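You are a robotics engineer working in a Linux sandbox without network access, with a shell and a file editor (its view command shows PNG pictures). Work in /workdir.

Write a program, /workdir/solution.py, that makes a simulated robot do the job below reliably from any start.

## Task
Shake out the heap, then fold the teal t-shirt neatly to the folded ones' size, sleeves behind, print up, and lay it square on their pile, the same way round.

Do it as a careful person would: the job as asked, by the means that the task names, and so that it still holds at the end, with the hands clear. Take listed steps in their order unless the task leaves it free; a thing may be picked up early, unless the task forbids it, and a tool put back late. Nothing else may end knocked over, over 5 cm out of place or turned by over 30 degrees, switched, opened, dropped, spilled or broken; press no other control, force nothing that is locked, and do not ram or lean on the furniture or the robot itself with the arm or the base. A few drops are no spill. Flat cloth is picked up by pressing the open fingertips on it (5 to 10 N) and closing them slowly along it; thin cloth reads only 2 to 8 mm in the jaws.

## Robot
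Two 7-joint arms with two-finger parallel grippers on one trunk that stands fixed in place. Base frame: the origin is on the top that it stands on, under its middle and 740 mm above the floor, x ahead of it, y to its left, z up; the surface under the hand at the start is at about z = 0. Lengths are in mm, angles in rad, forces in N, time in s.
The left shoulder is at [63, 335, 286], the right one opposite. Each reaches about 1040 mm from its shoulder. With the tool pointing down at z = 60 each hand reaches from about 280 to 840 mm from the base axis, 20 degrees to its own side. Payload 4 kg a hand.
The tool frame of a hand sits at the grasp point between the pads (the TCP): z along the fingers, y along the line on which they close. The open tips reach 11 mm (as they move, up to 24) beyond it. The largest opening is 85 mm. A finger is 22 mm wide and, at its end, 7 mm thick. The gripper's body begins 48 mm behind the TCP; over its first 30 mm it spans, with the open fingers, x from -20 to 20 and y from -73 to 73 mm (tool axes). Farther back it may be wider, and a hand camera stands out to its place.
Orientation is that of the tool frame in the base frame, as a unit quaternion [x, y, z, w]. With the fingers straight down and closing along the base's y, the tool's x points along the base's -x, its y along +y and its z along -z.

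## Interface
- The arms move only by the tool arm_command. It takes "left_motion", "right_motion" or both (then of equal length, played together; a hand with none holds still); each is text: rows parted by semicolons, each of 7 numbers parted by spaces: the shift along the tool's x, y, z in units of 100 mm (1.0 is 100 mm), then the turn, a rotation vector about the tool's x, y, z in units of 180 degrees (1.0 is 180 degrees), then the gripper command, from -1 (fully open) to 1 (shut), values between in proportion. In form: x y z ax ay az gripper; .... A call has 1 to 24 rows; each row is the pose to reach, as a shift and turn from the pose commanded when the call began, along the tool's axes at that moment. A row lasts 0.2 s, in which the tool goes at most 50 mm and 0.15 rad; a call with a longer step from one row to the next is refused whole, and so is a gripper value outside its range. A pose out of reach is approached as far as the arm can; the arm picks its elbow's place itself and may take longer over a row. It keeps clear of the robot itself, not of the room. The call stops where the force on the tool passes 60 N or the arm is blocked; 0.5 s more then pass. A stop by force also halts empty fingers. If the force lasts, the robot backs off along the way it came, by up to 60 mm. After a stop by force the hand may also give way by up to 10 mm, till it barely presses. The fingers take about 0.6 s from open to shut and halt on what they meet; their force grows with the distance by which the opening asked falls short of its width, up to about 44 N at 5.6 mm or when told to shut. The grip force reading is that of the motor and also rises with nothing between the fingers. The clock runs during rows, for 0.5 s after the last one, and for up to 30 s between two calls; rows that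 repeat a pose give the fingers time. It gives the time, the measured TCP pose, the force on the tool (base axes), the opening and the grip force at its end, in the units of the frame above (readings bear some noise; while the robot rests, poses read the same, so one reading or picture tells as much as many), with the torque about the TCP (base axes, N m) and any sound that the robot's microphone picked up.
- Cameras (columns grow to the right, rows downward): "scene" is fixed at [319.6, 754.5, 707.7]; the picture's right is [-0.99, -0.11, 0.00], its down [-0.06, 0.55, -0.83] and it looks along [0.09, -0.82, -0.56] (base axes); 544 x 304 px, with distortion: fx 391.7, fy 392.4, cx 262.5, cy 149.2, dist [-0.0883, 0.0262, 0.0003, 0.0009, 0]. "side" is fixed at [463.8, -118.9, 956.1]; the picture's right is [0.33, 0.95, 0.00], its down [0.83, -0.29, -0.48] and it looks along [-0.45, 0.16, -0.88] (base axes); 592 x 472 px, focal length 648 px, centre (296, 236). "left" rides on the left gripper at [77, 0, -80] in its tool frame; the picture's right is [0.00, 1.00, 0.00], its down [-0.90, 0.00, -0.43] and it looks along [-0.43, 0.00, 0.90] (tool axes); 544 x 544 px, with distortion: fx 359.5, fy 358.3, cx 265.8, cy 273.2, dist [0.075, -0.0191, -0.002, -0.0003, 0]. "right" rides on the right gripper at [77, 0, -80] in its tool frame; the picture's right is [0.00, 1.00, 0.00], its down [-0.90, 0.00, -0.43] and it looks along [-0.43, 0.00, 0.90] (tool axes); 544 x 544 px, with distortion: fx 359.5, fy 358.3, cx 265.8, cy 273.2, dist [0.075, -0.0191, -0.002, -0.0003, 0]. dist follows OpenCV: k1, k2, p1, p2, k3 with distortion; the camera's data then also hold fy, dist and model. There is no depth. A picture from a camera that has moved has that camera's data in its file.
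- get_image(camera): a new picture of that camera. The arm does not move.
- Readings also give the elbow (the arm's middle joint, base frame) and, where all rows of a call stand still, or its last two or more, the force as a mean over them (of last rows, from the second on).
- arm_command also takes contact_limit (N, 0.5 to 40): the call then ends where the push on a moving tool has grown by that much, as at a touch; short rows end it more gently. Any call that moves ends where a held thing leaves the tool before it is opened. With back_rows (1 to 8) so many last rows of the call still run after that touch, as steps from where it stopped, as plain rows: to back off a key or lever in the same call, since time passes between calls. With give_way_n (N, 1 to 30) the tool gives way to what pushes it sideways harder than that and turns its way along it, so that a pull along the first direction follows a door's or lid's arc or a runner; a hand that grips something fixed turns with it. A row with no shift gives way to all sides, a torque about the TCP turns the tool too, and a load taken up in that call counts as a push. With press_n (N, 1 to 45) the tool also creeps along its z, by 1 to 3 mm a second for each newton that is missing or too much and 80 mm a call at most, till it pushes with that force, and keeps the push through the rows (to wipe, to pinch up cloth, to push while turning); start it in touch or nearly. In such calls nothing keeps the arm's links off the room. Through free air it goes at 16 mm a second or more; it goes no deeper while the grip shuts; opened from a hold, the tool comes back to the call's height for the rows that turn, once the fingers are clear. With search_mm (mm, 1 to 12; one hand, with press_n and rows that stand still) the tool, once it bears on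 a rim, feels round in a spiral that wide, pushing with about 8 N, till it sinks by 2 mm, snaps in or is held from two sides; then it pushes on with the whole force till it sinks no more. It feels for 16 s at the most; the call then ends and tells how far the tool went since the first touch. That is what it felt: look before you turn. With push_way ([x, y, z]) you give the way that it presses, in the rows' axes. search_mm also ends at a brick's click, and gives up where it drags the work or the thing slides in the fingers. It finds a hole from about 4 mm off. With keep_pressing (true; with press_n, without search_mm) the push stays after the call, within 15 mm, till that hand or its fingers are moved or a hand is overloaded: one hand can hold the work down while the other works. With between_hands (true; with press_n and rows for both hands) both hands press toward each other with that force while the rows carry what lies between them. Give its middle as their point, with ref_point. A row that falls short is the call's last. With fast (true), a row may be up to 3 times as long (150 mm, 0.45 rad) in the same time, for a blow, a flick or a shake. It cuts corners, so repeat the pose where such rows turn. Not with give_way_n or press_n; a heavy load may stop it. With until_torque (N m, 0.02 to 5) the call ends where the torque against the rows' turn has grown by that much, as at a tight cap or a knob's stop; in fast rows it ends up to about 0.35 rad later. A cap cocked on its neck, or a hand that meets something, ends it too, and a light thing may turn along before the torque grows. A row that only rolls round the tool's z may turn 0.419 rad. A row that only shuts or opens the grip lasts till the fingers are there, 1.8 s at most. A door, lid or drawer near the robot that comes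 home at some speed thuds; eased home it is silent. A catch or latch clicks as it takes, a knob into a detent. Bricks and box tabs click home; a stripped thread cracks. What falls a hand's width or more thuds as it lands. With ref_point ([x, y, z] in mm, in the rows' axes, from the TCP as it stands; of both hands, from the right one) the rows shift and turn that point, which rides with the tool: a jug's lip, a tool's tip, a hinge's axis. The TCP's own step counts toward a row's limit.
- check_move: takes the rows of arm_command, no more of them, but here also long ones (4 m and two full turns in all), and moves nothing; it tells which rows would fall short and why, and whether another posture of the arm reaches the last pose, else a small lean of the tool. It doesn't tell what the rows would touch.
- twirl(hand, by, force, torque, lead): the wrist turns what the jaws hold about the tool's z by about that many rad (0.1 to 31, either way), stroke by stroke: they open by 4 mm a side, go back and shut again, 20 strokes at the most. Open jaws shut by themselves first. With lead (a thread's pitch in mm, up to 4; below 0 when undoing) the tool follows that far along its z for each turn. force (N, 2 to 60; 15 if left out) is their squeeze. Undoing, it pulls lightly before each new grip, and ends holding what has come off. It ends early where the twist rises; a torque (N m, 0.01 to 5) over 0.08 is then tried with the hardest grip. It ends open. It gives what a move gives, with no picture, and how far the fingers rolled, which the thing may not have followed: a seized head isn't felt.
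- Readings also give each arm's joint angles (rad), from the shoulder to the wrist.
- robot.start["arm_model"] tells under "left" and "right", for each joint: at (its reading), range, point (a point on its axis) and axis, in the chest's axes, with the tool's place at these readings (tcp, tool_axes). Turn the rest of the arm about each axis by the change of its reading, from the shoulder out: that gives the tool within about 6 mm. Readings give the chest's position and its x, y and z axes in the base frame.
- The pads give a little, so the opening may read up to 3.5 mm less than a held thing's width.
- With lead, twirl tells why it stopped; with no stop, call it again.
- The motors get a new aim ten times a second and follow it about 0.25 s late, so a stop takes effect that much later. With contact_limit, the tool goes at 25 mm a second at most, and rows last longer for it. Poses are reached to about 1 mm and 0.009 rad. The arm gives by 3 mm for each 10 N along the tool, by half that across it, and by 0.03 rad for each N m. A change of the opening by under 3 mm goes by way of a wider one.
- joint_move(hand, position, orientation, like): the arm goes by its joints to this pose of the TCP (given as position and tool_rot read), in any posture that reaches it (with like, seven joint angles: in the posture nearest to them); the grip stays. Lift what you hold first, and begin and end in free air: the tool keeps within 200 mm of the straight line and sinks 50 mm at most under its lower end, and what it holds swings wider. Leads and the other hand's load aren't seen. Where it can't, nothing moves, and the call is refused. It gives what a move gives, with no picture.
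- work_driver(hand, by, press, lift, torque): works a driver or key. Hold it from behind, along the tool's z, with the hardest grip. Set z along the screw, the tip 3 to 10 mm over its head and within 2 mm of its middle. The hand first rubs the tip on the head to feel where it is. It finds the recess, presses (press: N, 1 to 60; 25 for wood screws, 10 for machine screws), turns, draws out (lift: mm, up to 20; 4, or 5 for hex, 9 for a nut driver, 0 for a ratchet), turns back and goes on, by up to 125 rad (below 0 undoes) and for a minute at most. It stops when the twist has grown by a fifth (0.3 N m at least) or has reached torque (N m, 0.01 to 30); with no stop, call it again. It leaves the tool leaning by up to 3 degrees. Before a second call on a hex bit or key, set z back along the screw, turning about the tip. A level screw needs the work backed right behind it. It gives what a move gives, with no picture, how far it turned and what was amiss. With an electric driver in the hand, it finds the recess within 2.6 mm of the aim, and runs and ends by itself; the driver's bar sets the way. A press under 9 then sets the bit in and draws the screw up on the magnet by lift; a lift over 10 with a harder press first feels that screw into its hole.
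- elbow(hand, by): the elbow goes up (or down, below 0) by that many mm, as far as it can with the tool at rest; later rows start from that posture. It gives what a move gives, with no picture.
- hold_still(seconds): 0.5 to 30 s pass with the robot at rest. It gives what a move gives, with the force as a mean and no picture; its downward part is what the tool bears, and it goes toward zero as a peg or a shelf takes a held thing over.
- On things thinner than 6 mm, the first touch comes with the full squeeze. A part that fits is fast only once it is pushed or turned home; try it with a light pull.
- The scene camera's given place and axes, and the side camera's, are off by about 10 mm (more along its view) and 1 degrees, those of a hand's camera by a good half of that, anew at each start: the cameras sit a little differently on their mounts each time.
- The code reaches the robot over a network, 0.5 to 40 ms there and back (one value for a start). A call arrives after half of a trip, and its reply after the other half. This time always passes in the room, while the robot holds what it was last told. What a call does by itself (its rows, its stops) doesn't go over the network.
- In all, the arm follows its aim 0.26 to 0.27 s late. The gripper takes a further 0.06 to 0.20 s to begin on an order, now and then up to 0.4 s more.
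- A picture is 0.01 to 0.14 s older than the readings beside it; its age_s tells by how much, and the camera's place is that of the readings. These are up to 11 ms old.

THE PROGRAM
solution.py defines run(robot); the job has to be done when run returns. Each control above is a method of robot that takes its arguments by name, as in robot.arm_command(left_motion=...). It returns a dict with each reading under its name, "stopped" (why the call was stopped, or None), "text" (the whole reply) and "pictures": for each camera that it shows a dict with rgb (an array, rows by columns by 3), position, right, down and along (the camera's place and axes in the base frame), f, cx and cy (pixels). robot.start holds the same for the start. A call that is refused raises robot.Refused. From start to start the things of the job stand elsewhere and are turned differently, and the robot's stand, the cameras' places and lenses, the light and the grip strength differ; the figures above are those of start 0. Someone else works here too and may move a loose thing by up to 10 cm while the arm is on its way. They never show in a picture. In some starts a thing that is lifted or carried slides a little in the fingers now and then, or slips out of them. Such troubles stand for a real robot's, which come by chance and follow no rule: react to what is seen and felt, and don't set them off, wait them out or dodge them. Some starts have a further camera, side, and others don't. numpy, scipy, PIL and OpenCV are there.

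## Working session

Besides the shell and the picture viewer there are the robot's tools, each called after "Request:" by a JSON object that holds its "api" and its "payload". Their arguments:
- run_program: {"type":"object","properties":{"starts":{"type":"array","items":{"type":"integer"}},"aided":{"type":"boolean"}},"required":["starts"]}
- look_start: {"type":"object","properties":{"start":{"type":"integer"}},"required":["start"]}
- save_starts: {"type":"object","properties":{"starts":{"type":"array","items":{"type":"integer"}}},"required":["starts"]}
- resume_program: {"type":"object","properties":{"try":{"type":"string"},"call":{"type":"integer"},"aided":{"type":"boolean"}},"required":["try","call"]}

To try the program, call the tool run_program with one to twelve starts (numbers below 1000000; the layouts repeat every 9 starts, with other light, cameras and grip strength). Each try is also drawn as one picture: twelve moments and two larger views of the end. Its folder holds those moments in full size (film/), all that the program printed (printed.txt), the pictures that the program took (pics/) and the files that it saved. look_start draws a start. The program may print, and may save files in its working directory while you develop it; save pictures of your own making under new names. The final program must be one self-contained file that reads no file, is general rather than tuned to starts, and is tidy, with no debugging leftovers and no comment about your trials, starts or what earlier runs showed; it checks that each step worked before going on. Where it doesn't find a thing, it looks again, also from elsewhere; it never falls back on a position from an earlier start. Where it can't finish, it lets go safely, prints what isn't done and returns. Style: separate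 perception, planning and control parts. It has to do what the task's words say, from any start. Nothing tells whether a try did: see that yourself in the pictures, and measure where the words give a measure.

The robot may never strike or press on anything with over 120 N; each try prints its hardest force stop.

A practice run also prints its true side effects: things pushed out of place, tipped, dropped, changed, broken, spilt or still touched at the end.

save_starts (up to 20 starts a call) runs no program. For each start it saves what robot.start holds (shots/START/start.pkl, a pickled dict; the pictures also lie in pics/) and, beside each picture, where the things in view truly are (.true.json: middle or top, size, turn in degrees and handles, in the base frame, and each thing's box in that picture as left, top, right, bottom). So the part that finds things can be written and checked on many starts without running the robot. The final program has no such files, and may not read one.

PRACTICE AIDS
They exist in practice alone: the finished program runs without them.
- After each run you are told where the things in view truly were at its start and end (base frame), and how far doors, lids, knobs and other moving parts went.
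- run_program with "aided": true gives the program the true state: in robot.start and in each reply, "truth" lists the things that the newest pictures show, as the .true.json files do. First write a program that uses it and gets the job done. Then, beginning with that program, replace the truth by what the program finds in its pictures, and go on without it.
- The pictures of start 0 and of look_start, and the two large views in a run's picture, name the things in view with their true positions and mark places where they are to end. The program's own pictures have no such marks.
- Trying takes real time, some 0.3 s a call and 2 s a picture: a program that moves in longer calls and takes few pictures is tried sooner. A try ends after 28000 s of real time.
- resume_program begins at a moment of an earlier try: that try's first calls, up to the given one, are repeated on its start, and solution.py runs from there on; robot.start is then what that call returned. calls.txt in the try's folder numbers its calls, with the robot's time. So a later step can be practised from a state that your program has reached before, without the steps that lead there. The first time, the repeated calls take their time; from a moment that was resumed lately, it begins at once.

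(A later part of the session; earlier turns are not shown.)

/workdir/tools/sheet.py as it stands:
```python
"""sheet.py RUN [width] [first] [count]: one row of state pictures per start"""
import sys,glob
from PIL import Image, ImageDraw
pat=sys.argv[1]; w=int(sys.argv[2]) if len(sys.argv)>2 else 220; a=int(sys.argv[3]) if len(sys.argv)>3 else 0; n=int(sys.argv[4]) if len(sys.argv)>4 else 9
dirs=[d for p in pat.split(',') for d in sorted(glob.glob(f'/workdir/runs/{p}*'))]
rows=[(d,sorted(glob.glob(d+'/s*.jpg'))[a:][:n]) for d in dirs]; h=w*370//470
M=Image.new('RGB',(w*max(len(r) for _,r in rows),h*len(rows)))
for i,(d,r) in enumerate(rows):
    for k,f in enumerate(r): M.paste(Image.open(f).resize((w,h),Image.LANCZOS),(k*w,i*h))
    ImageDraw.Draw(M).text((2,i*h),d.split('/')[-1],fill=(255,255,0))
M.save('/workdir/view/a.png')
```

View /workdir/view/b.png

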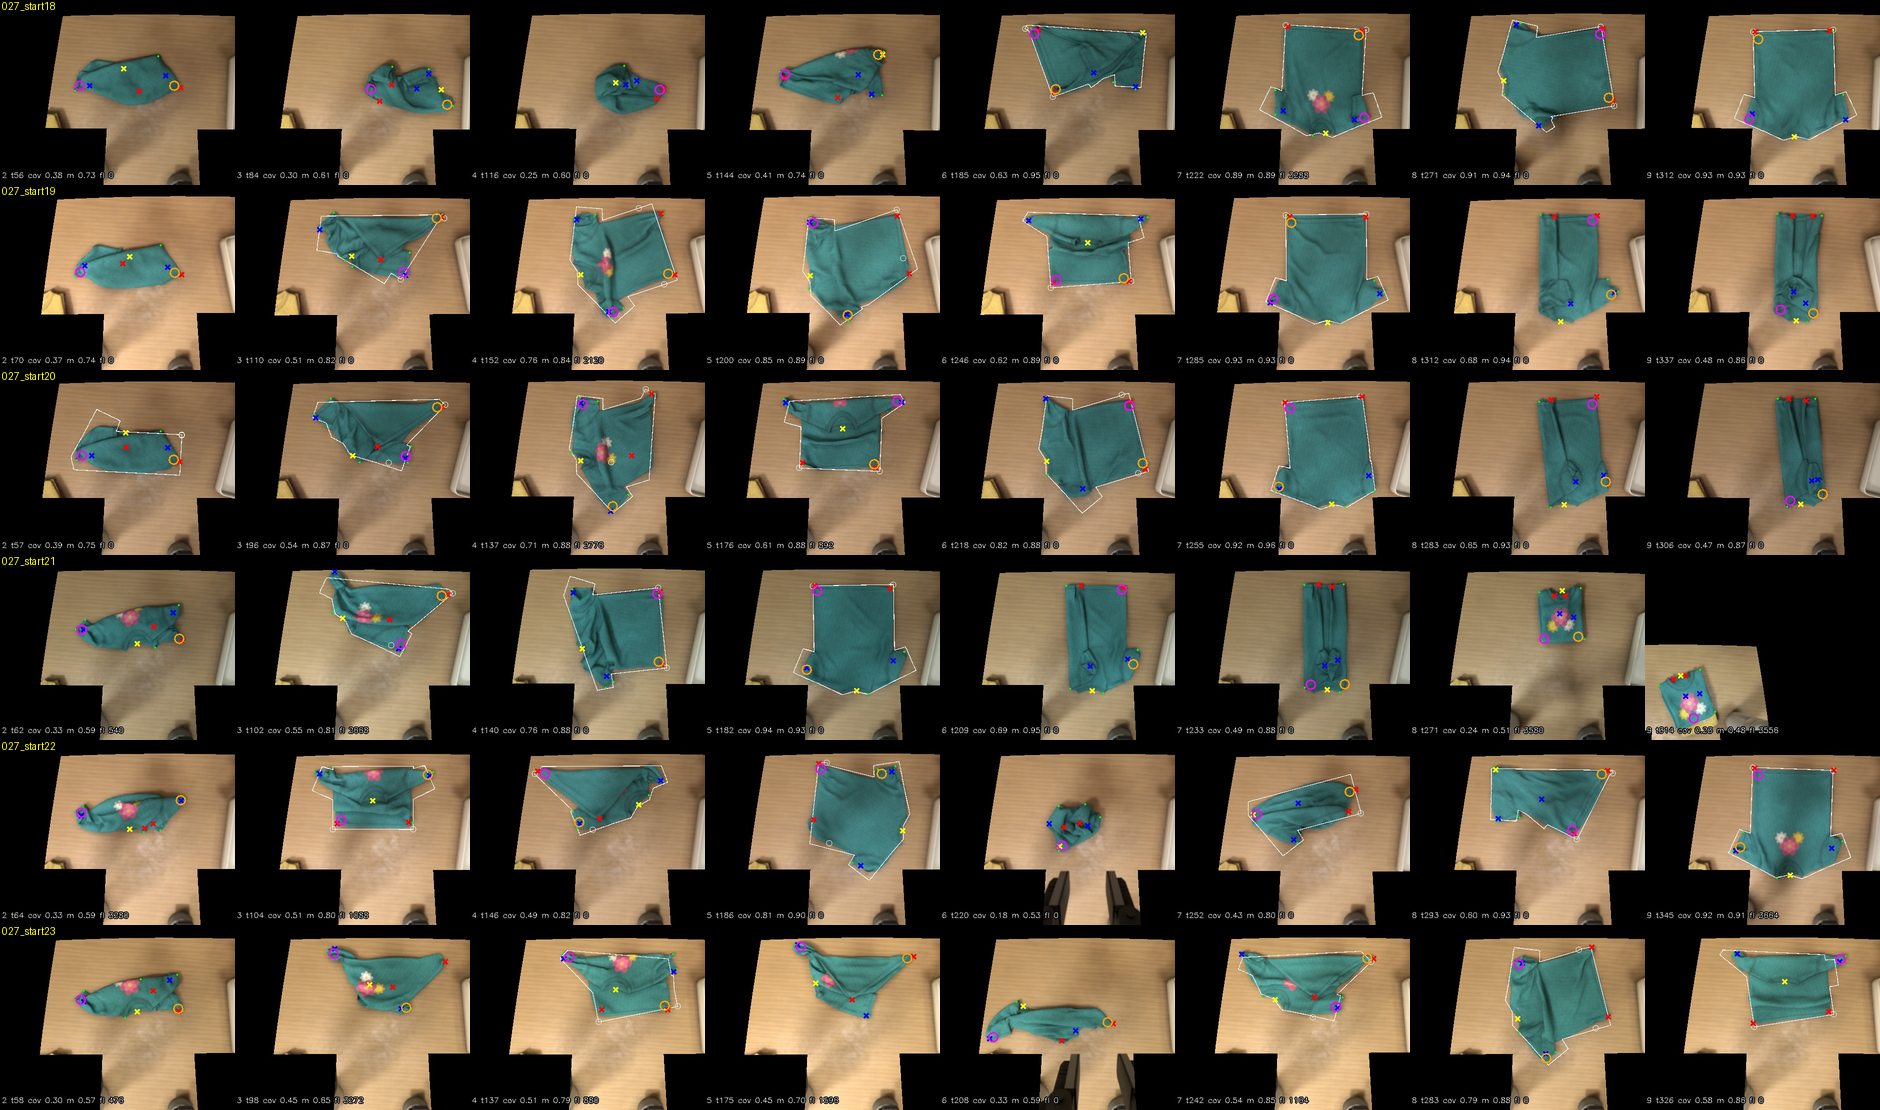

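View /workdir/view/c.png

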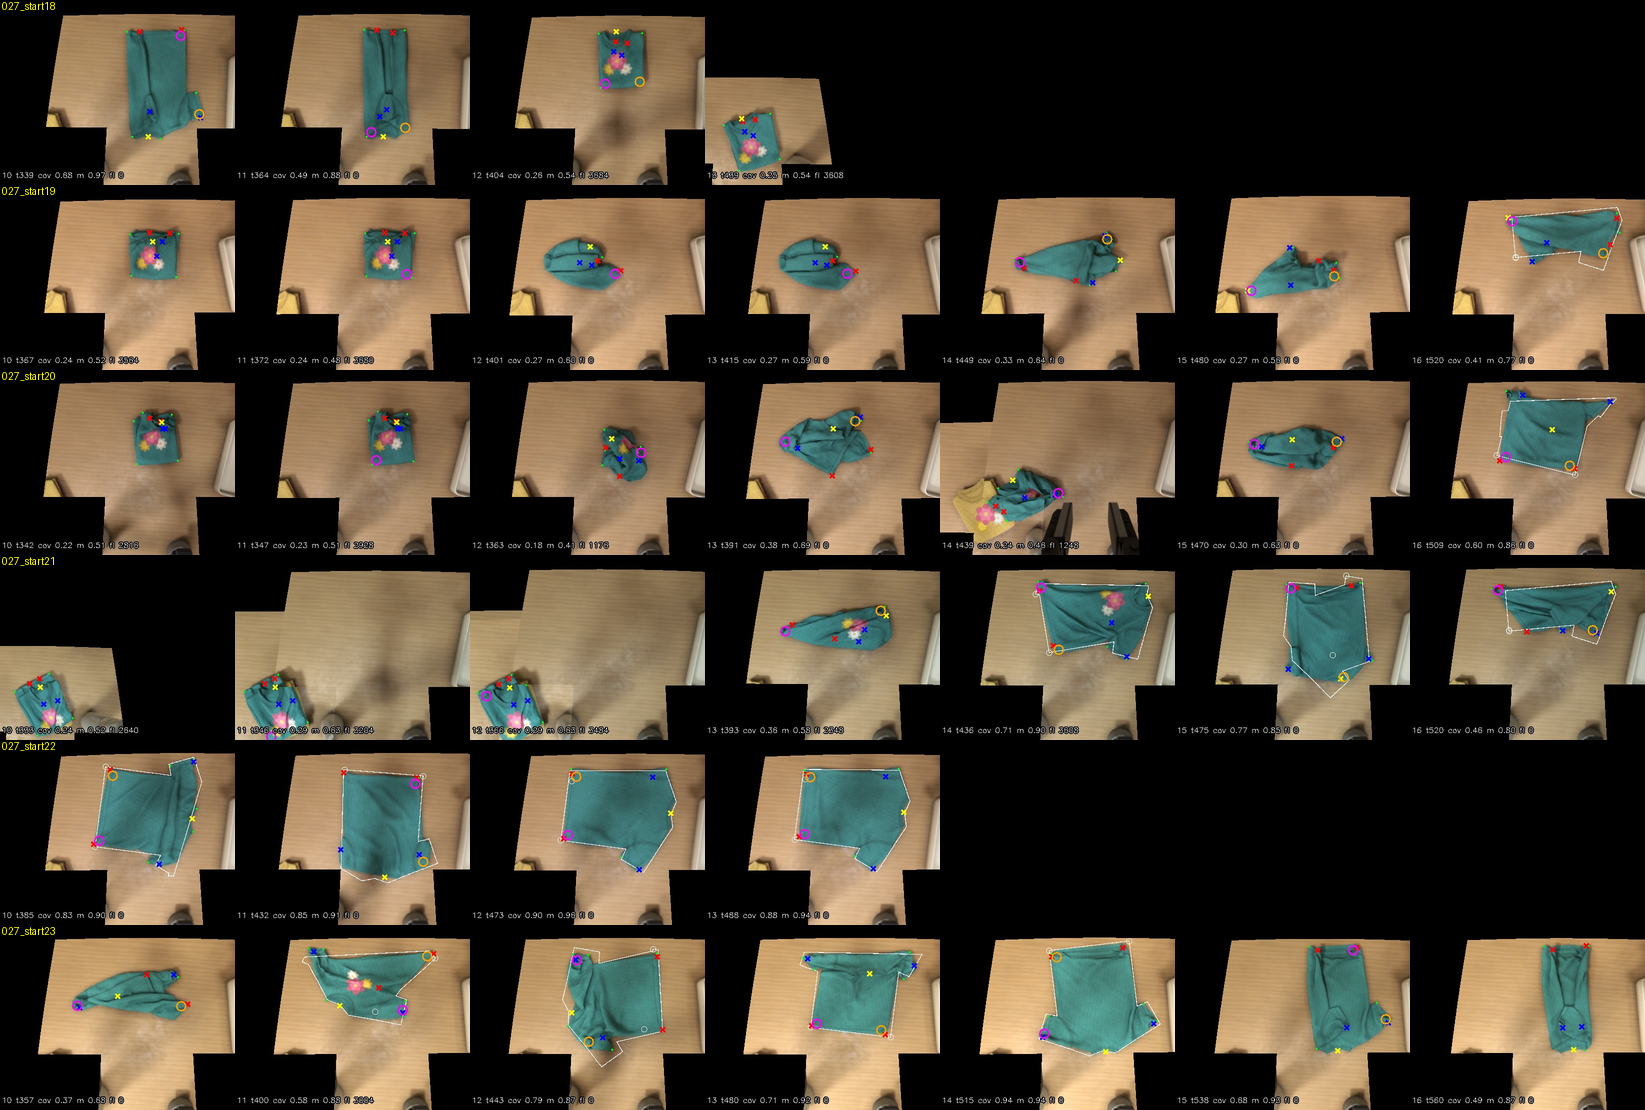

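```bash
cd /workdir; S=027_start24,027_start25,027_start26,027_start27,027_start28,027_start29; python3 tools/sheet.py $S 235 1 8; cp view/a.png view/b.png;  python3 tools/sheet.py $S 235 9 8; cp view/a.png view/c.png; grep -n -A16 "def lay_options" old/src_v1/d_plan.py; grep -n -A22 "def spread" old/src_v1/f_task.py; grep -n -A8 "def stretch" old/src_v1/e_control.py;  grep -n "LAY_END_X =\|HANG_X, \|WIDEST" old/src_v1/*.py; for d in runs/027_*; do echo $d $(grep stretch $d/log.txt | cut -c15- | tr -d ' ' | tr '\n' ' '); done
```

```text
66:def lay_options(held, first_x):
67-    """The hanging shirt touches down near the robot and is drawn out away from it."""
68-    options = {}
69-    for hand, start in held.items():
70-        y, yaw = start[1], start[3]
71-        options[hand] = [(0.3 * (abs(inward) - back), [
72-            pose((first_x, y), HANG_Z - 20, yaw, (0, inward)),
73-            pose((0.45 * first_x + 0.55 * LAY_END_X, y), 190, yaw),
74-            tips_at((LAY_END_X - 60, y), 30, yaw, (back, 0)),
75-            tips_at((LAY_END_X, y), 8, yaw, (back, 0))])
76-            for inward, back in itertools.product((0, 12, -12), (0, -10, -20))]
77-    return options
78-
79-
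80-def toss_options(grip):
81-    """The left hand alone takes a grip and raises the shirt clear of the table."""
82-    def carries(at):
72:    def spread(self, routes):
73-        """Lifts the shirt with both hands, stretches and shakes it and draws it out on the table."""
74-        if not self.hands.pinch(routes):
75-            raise Trouble("the pinch missed")
76-        self.hands.carry({hand: route[2:] for hand, route in routes.items()})
77-        self.hands.stretch(WIDEST_HOLD)
78-        self.hands.shake(HANDS, 25 * UP)
79-        held = {hand: self.hands.pose(hand) for hand in HANDS}
80-        spread = held["left"][1] - held["right"][1]
81-        sideways = hold_middle(self.middle, spread) + spread / 2 - held["left"][1]
82-        held = {hand: shifted(start, (0, sideways, 0)) for hand, start in held.items()}
83-        lay = next(filter(None, (self.best_plan([lay_options(held, x)]) for x in range(160, 400, 40))), None)
84-        if lay is None:
85-            raise Trouble("no clear way to lay the shirt down")
86-        self.hands.carry(lay, 40)
87-        self.last_ends = [self.hands.position(hand)[:2] for hand in HANDS]
88-        self.hands.release(HANDS)
89-
90-    def shake_out(self):
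91-        """Works on the shirt until it lies flat, print down; gives its outline and frame."""
92-        for _ in range(self.CYCLES):
93-            outline = self.look()
94-            layout = self.finder.find(outline)
114:    def stretch(self, widest):
115-        """Draws the hands apart until the cloth between them is taut."""
116-        extra = (widest - distance(self.position("left"), self.position("right"))) / 2
117-        if extra > 3:
118-            self.travel({hand: [shifted(self.pose(hand), (0, side * extra, 0))] for hand, side in zip(HANDS, (1, -1))},
119-                        10, contact_limit=2.5)
120-            self.carry({hand: [shifted(self.pose(hand), (0, -3 * side, 0))] for hand, side in zip(HANDS, (1, -1))})
121-
122-    def shake(self, hands, stroke):
old/src_v1/d_plan.py:5:HANG_X, HANG_Z = 360, 480
old/src_v1/d_plan.py:6:LAY_END_X = 606
old/src_v1/d_plan.py:7:WIDEST_HOLD = 540
old/src_v1/d_plan.py:52:        place = (HANG_X, hold_middle(middle, np.linalg.norm(line)) + side * np.linalg.norm(line) / 2)
old/src_v1/f_task.py:77:        self.hands.stretch(WIDEST_HOLD)
runs/027_start18 382->436[3.2,3.9] 243->283[2.3,1.7] 321->352[4.3,3.1] 258->294[2.8,3.6]
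runs/027_start19 381->436[3.4,2.8] 254->349[2.4,3.0] 268->322[2.3,3.3] 391->480[3.6,3.6] 268->298[3.0,3.8] 334->425[3.7,3.5] 382->430[4.1,2.8]
runs/027_start20 369->429[3.0,1.6] 229->297[4.0,3.2] 430->480[3.8,3.4] 255->360[3.1,2.8] 236->271[3.1,2.8] 294->382[4.2,2.2] 331->402[7.4,3.8] 260->288[4.0,6.1]
runs/027_start21 385->481[4.0,3.8] 259->332[2.0,2.6] 265->303[3.0,3.4] 392->430[2.8,2.8] 262->284[3.2,2.3] 416->474[2.6,3.6] 411->491[4.0,3.1]
runs/027_start22 401->459[3.5,4.7] 384->513[2.4,5.1] 241->315[4.0,4.6] 388->446[3.4,4.1] 256->290[2.4,5.2] 303->338[3.3,3.3] 273->305[3.7,1.5] 312->341[4.5,4.3] 236->260[3.8,1.9]
runs/027_start23 392->458[5.3,3.2] 368->426[3.3,3.7] 432->501[4.1,2.7] 436->523[3.1,3.6] 462->527[3.3,3.7] 231->318[2.2,1.8] 384->459[3.4,3.9] 420->497[3.3,2.8] 239->320[2.4,3.3] 339->396[2.8,2.8] 258->286[2.9,3.1]
runs/027_start24 411->472[5.4,2.7] 261->327[3.4,1.9] 258->296[3.5,3.4] 294->343[2.8,3.4] 262->287[3.1,2.7] 261->288[3.1,3.6] 217->250[3.1,3.8] 219->240[3.8,3.0]
runs/027_start25 373->416[3.3,4.5] 248->345[3.1,2.9] 275->299[2.4,1.8] 308->340[3.1,3.4] 287->353[2.2,2.3] 269->292[3.1,3.2] 239->325[5.4,2.6] 369->410[3.5,7.2] 269->491[1.3,2.9] 425->489[3.5,3.0] 261->289[3.2,3.2]
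runs/027_start26 389->438[3.2,2.5] 244->328[1.9,2.9] 230->269[3.5,4.2] 305->364[4.3,2.3] 377->426[3.3,3.6] 239->351[2.5,3.7] 427->484[3.4,3.6] 274->354[3.6,4.3] 279->331[4.4,2.5]
runs/027_start27 418->478[6.1,3.5] 257->327[3.0,2.1] 271->302[3.1,2.9]
runs/027_start28 287->401[3.6,2.8] 336->521[4.1,2.4] 245->325[3.5,2.7] 261->287[2.6,2.2] 391->419[1.8,3.7] 247->290[3.7,2.8]
runs/027_start29 406->527[2.4,5.2] 219->334[3.5,3.1] 245->288[4.2,2.8] 377->415[6.8,3.5] 411->470[4.7,3.7] 232->286[2.4,2.2] 392->471[2.3,3.2] 419->478[4.0,2.0] 389->474[3.7,2.7]
```

View /workdir/view/b.png

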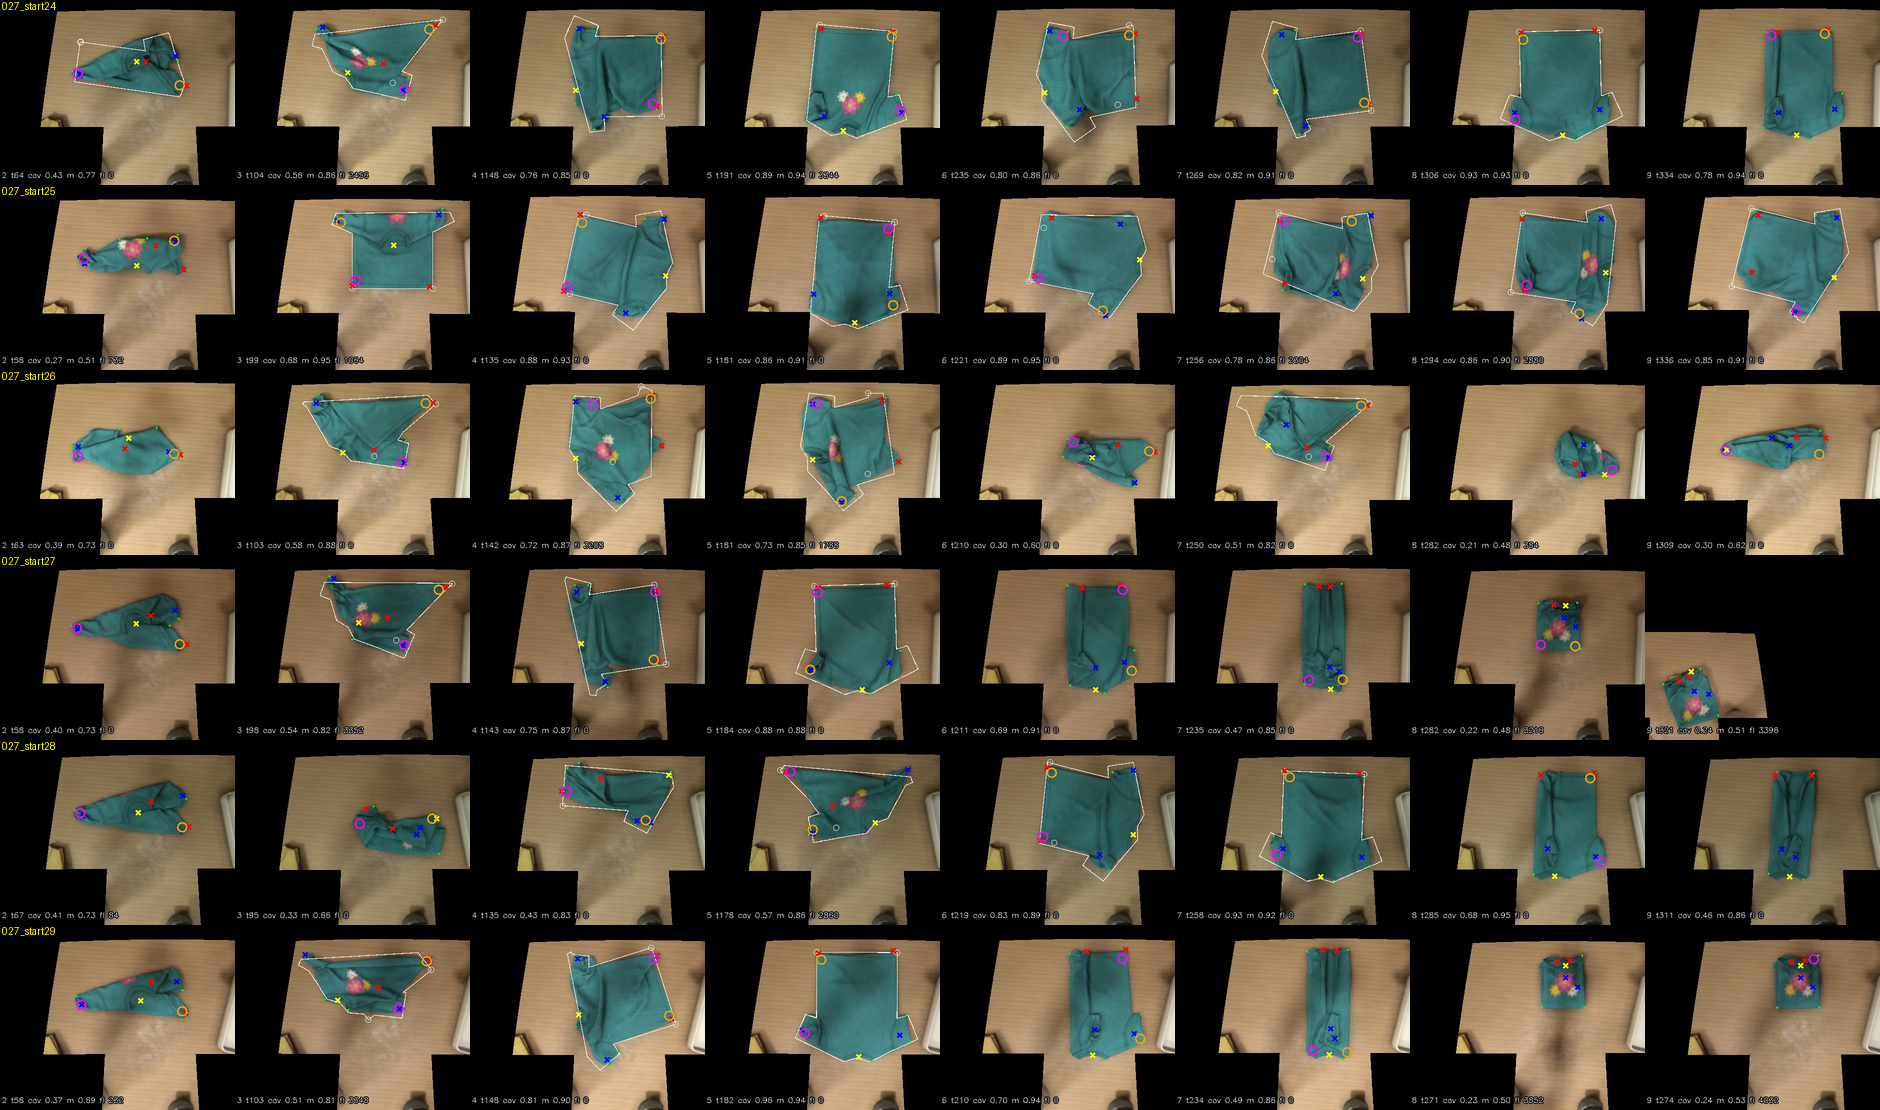

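View /workdir/view/c.png

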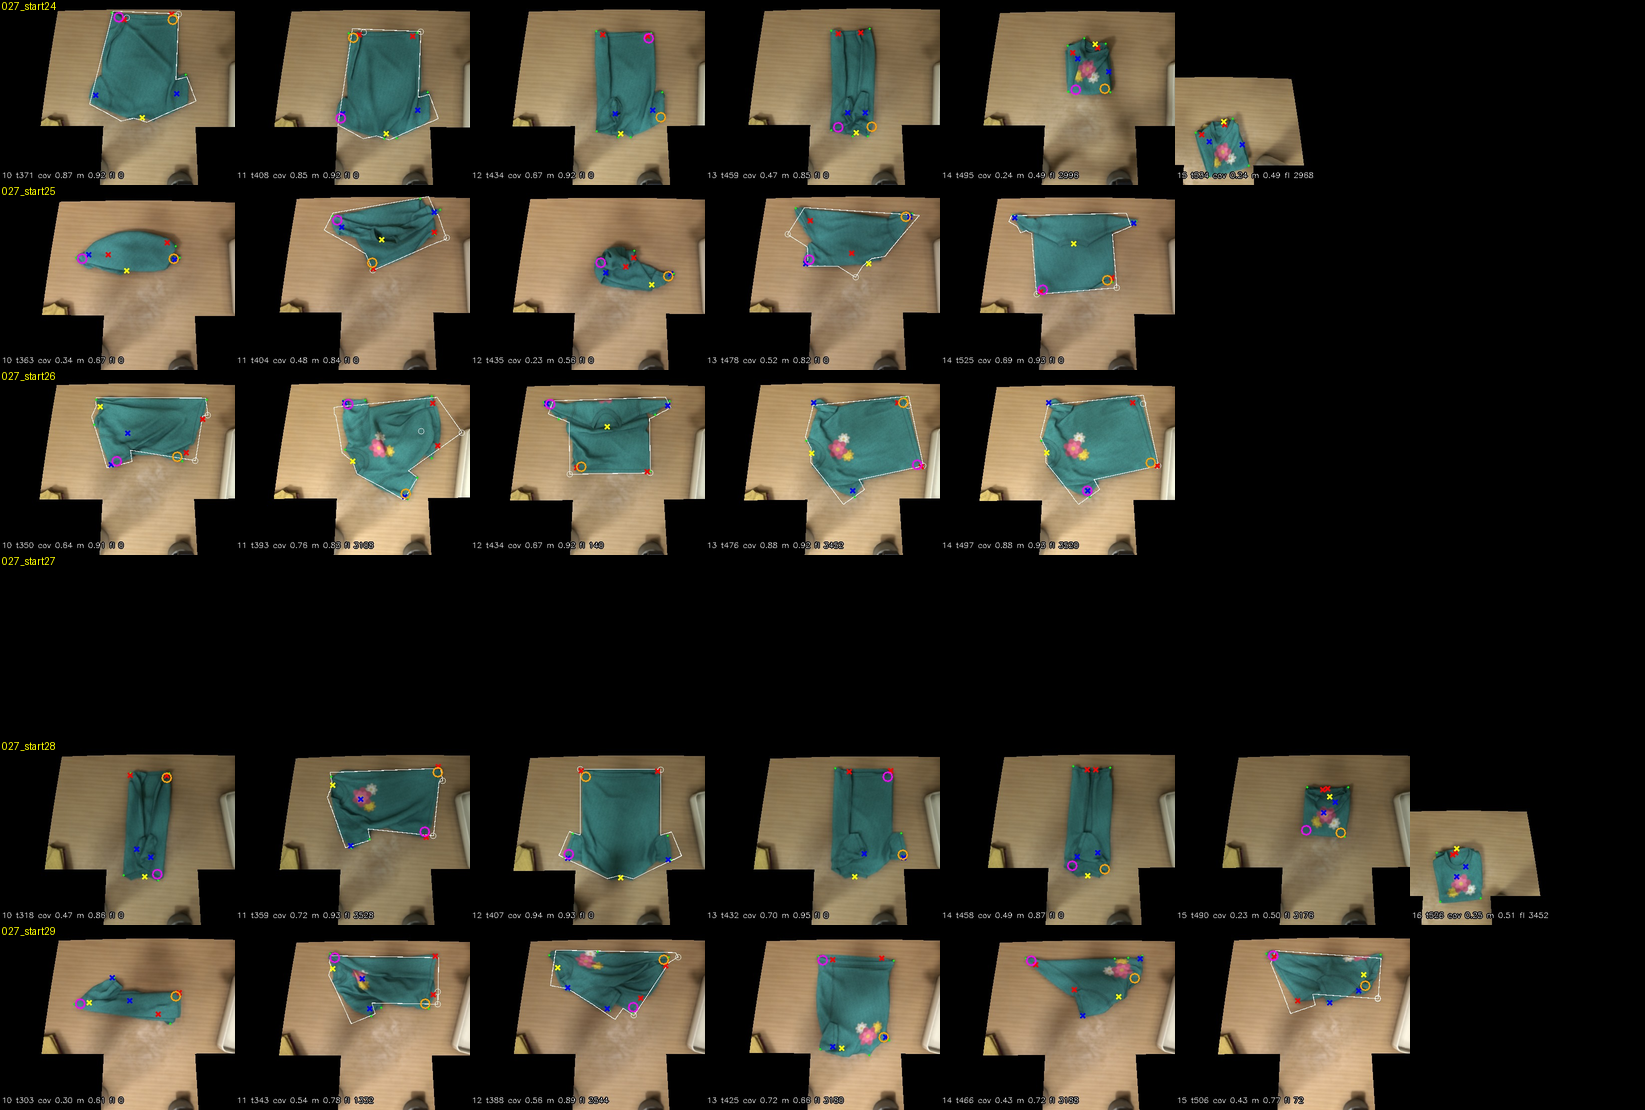

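```bash
cd /workdir && ls && wc -l src/*.py
```

```text
core.py
exp
exp1.py
exp2.py
old
pics
runs
shots
solution.py
src
start0
tools
view
   46 src/a_head.py
  155 src/b_see.py
  245 src/b_shirt.py
  172 src/c_arms.py
  326 src/d_plan.py
   89 src/dev.py
   19 src/dev_draw.py
    6 src/dev_log.py
  152 src/e_control.py
  225 src/f_task.py
 1435 total
```

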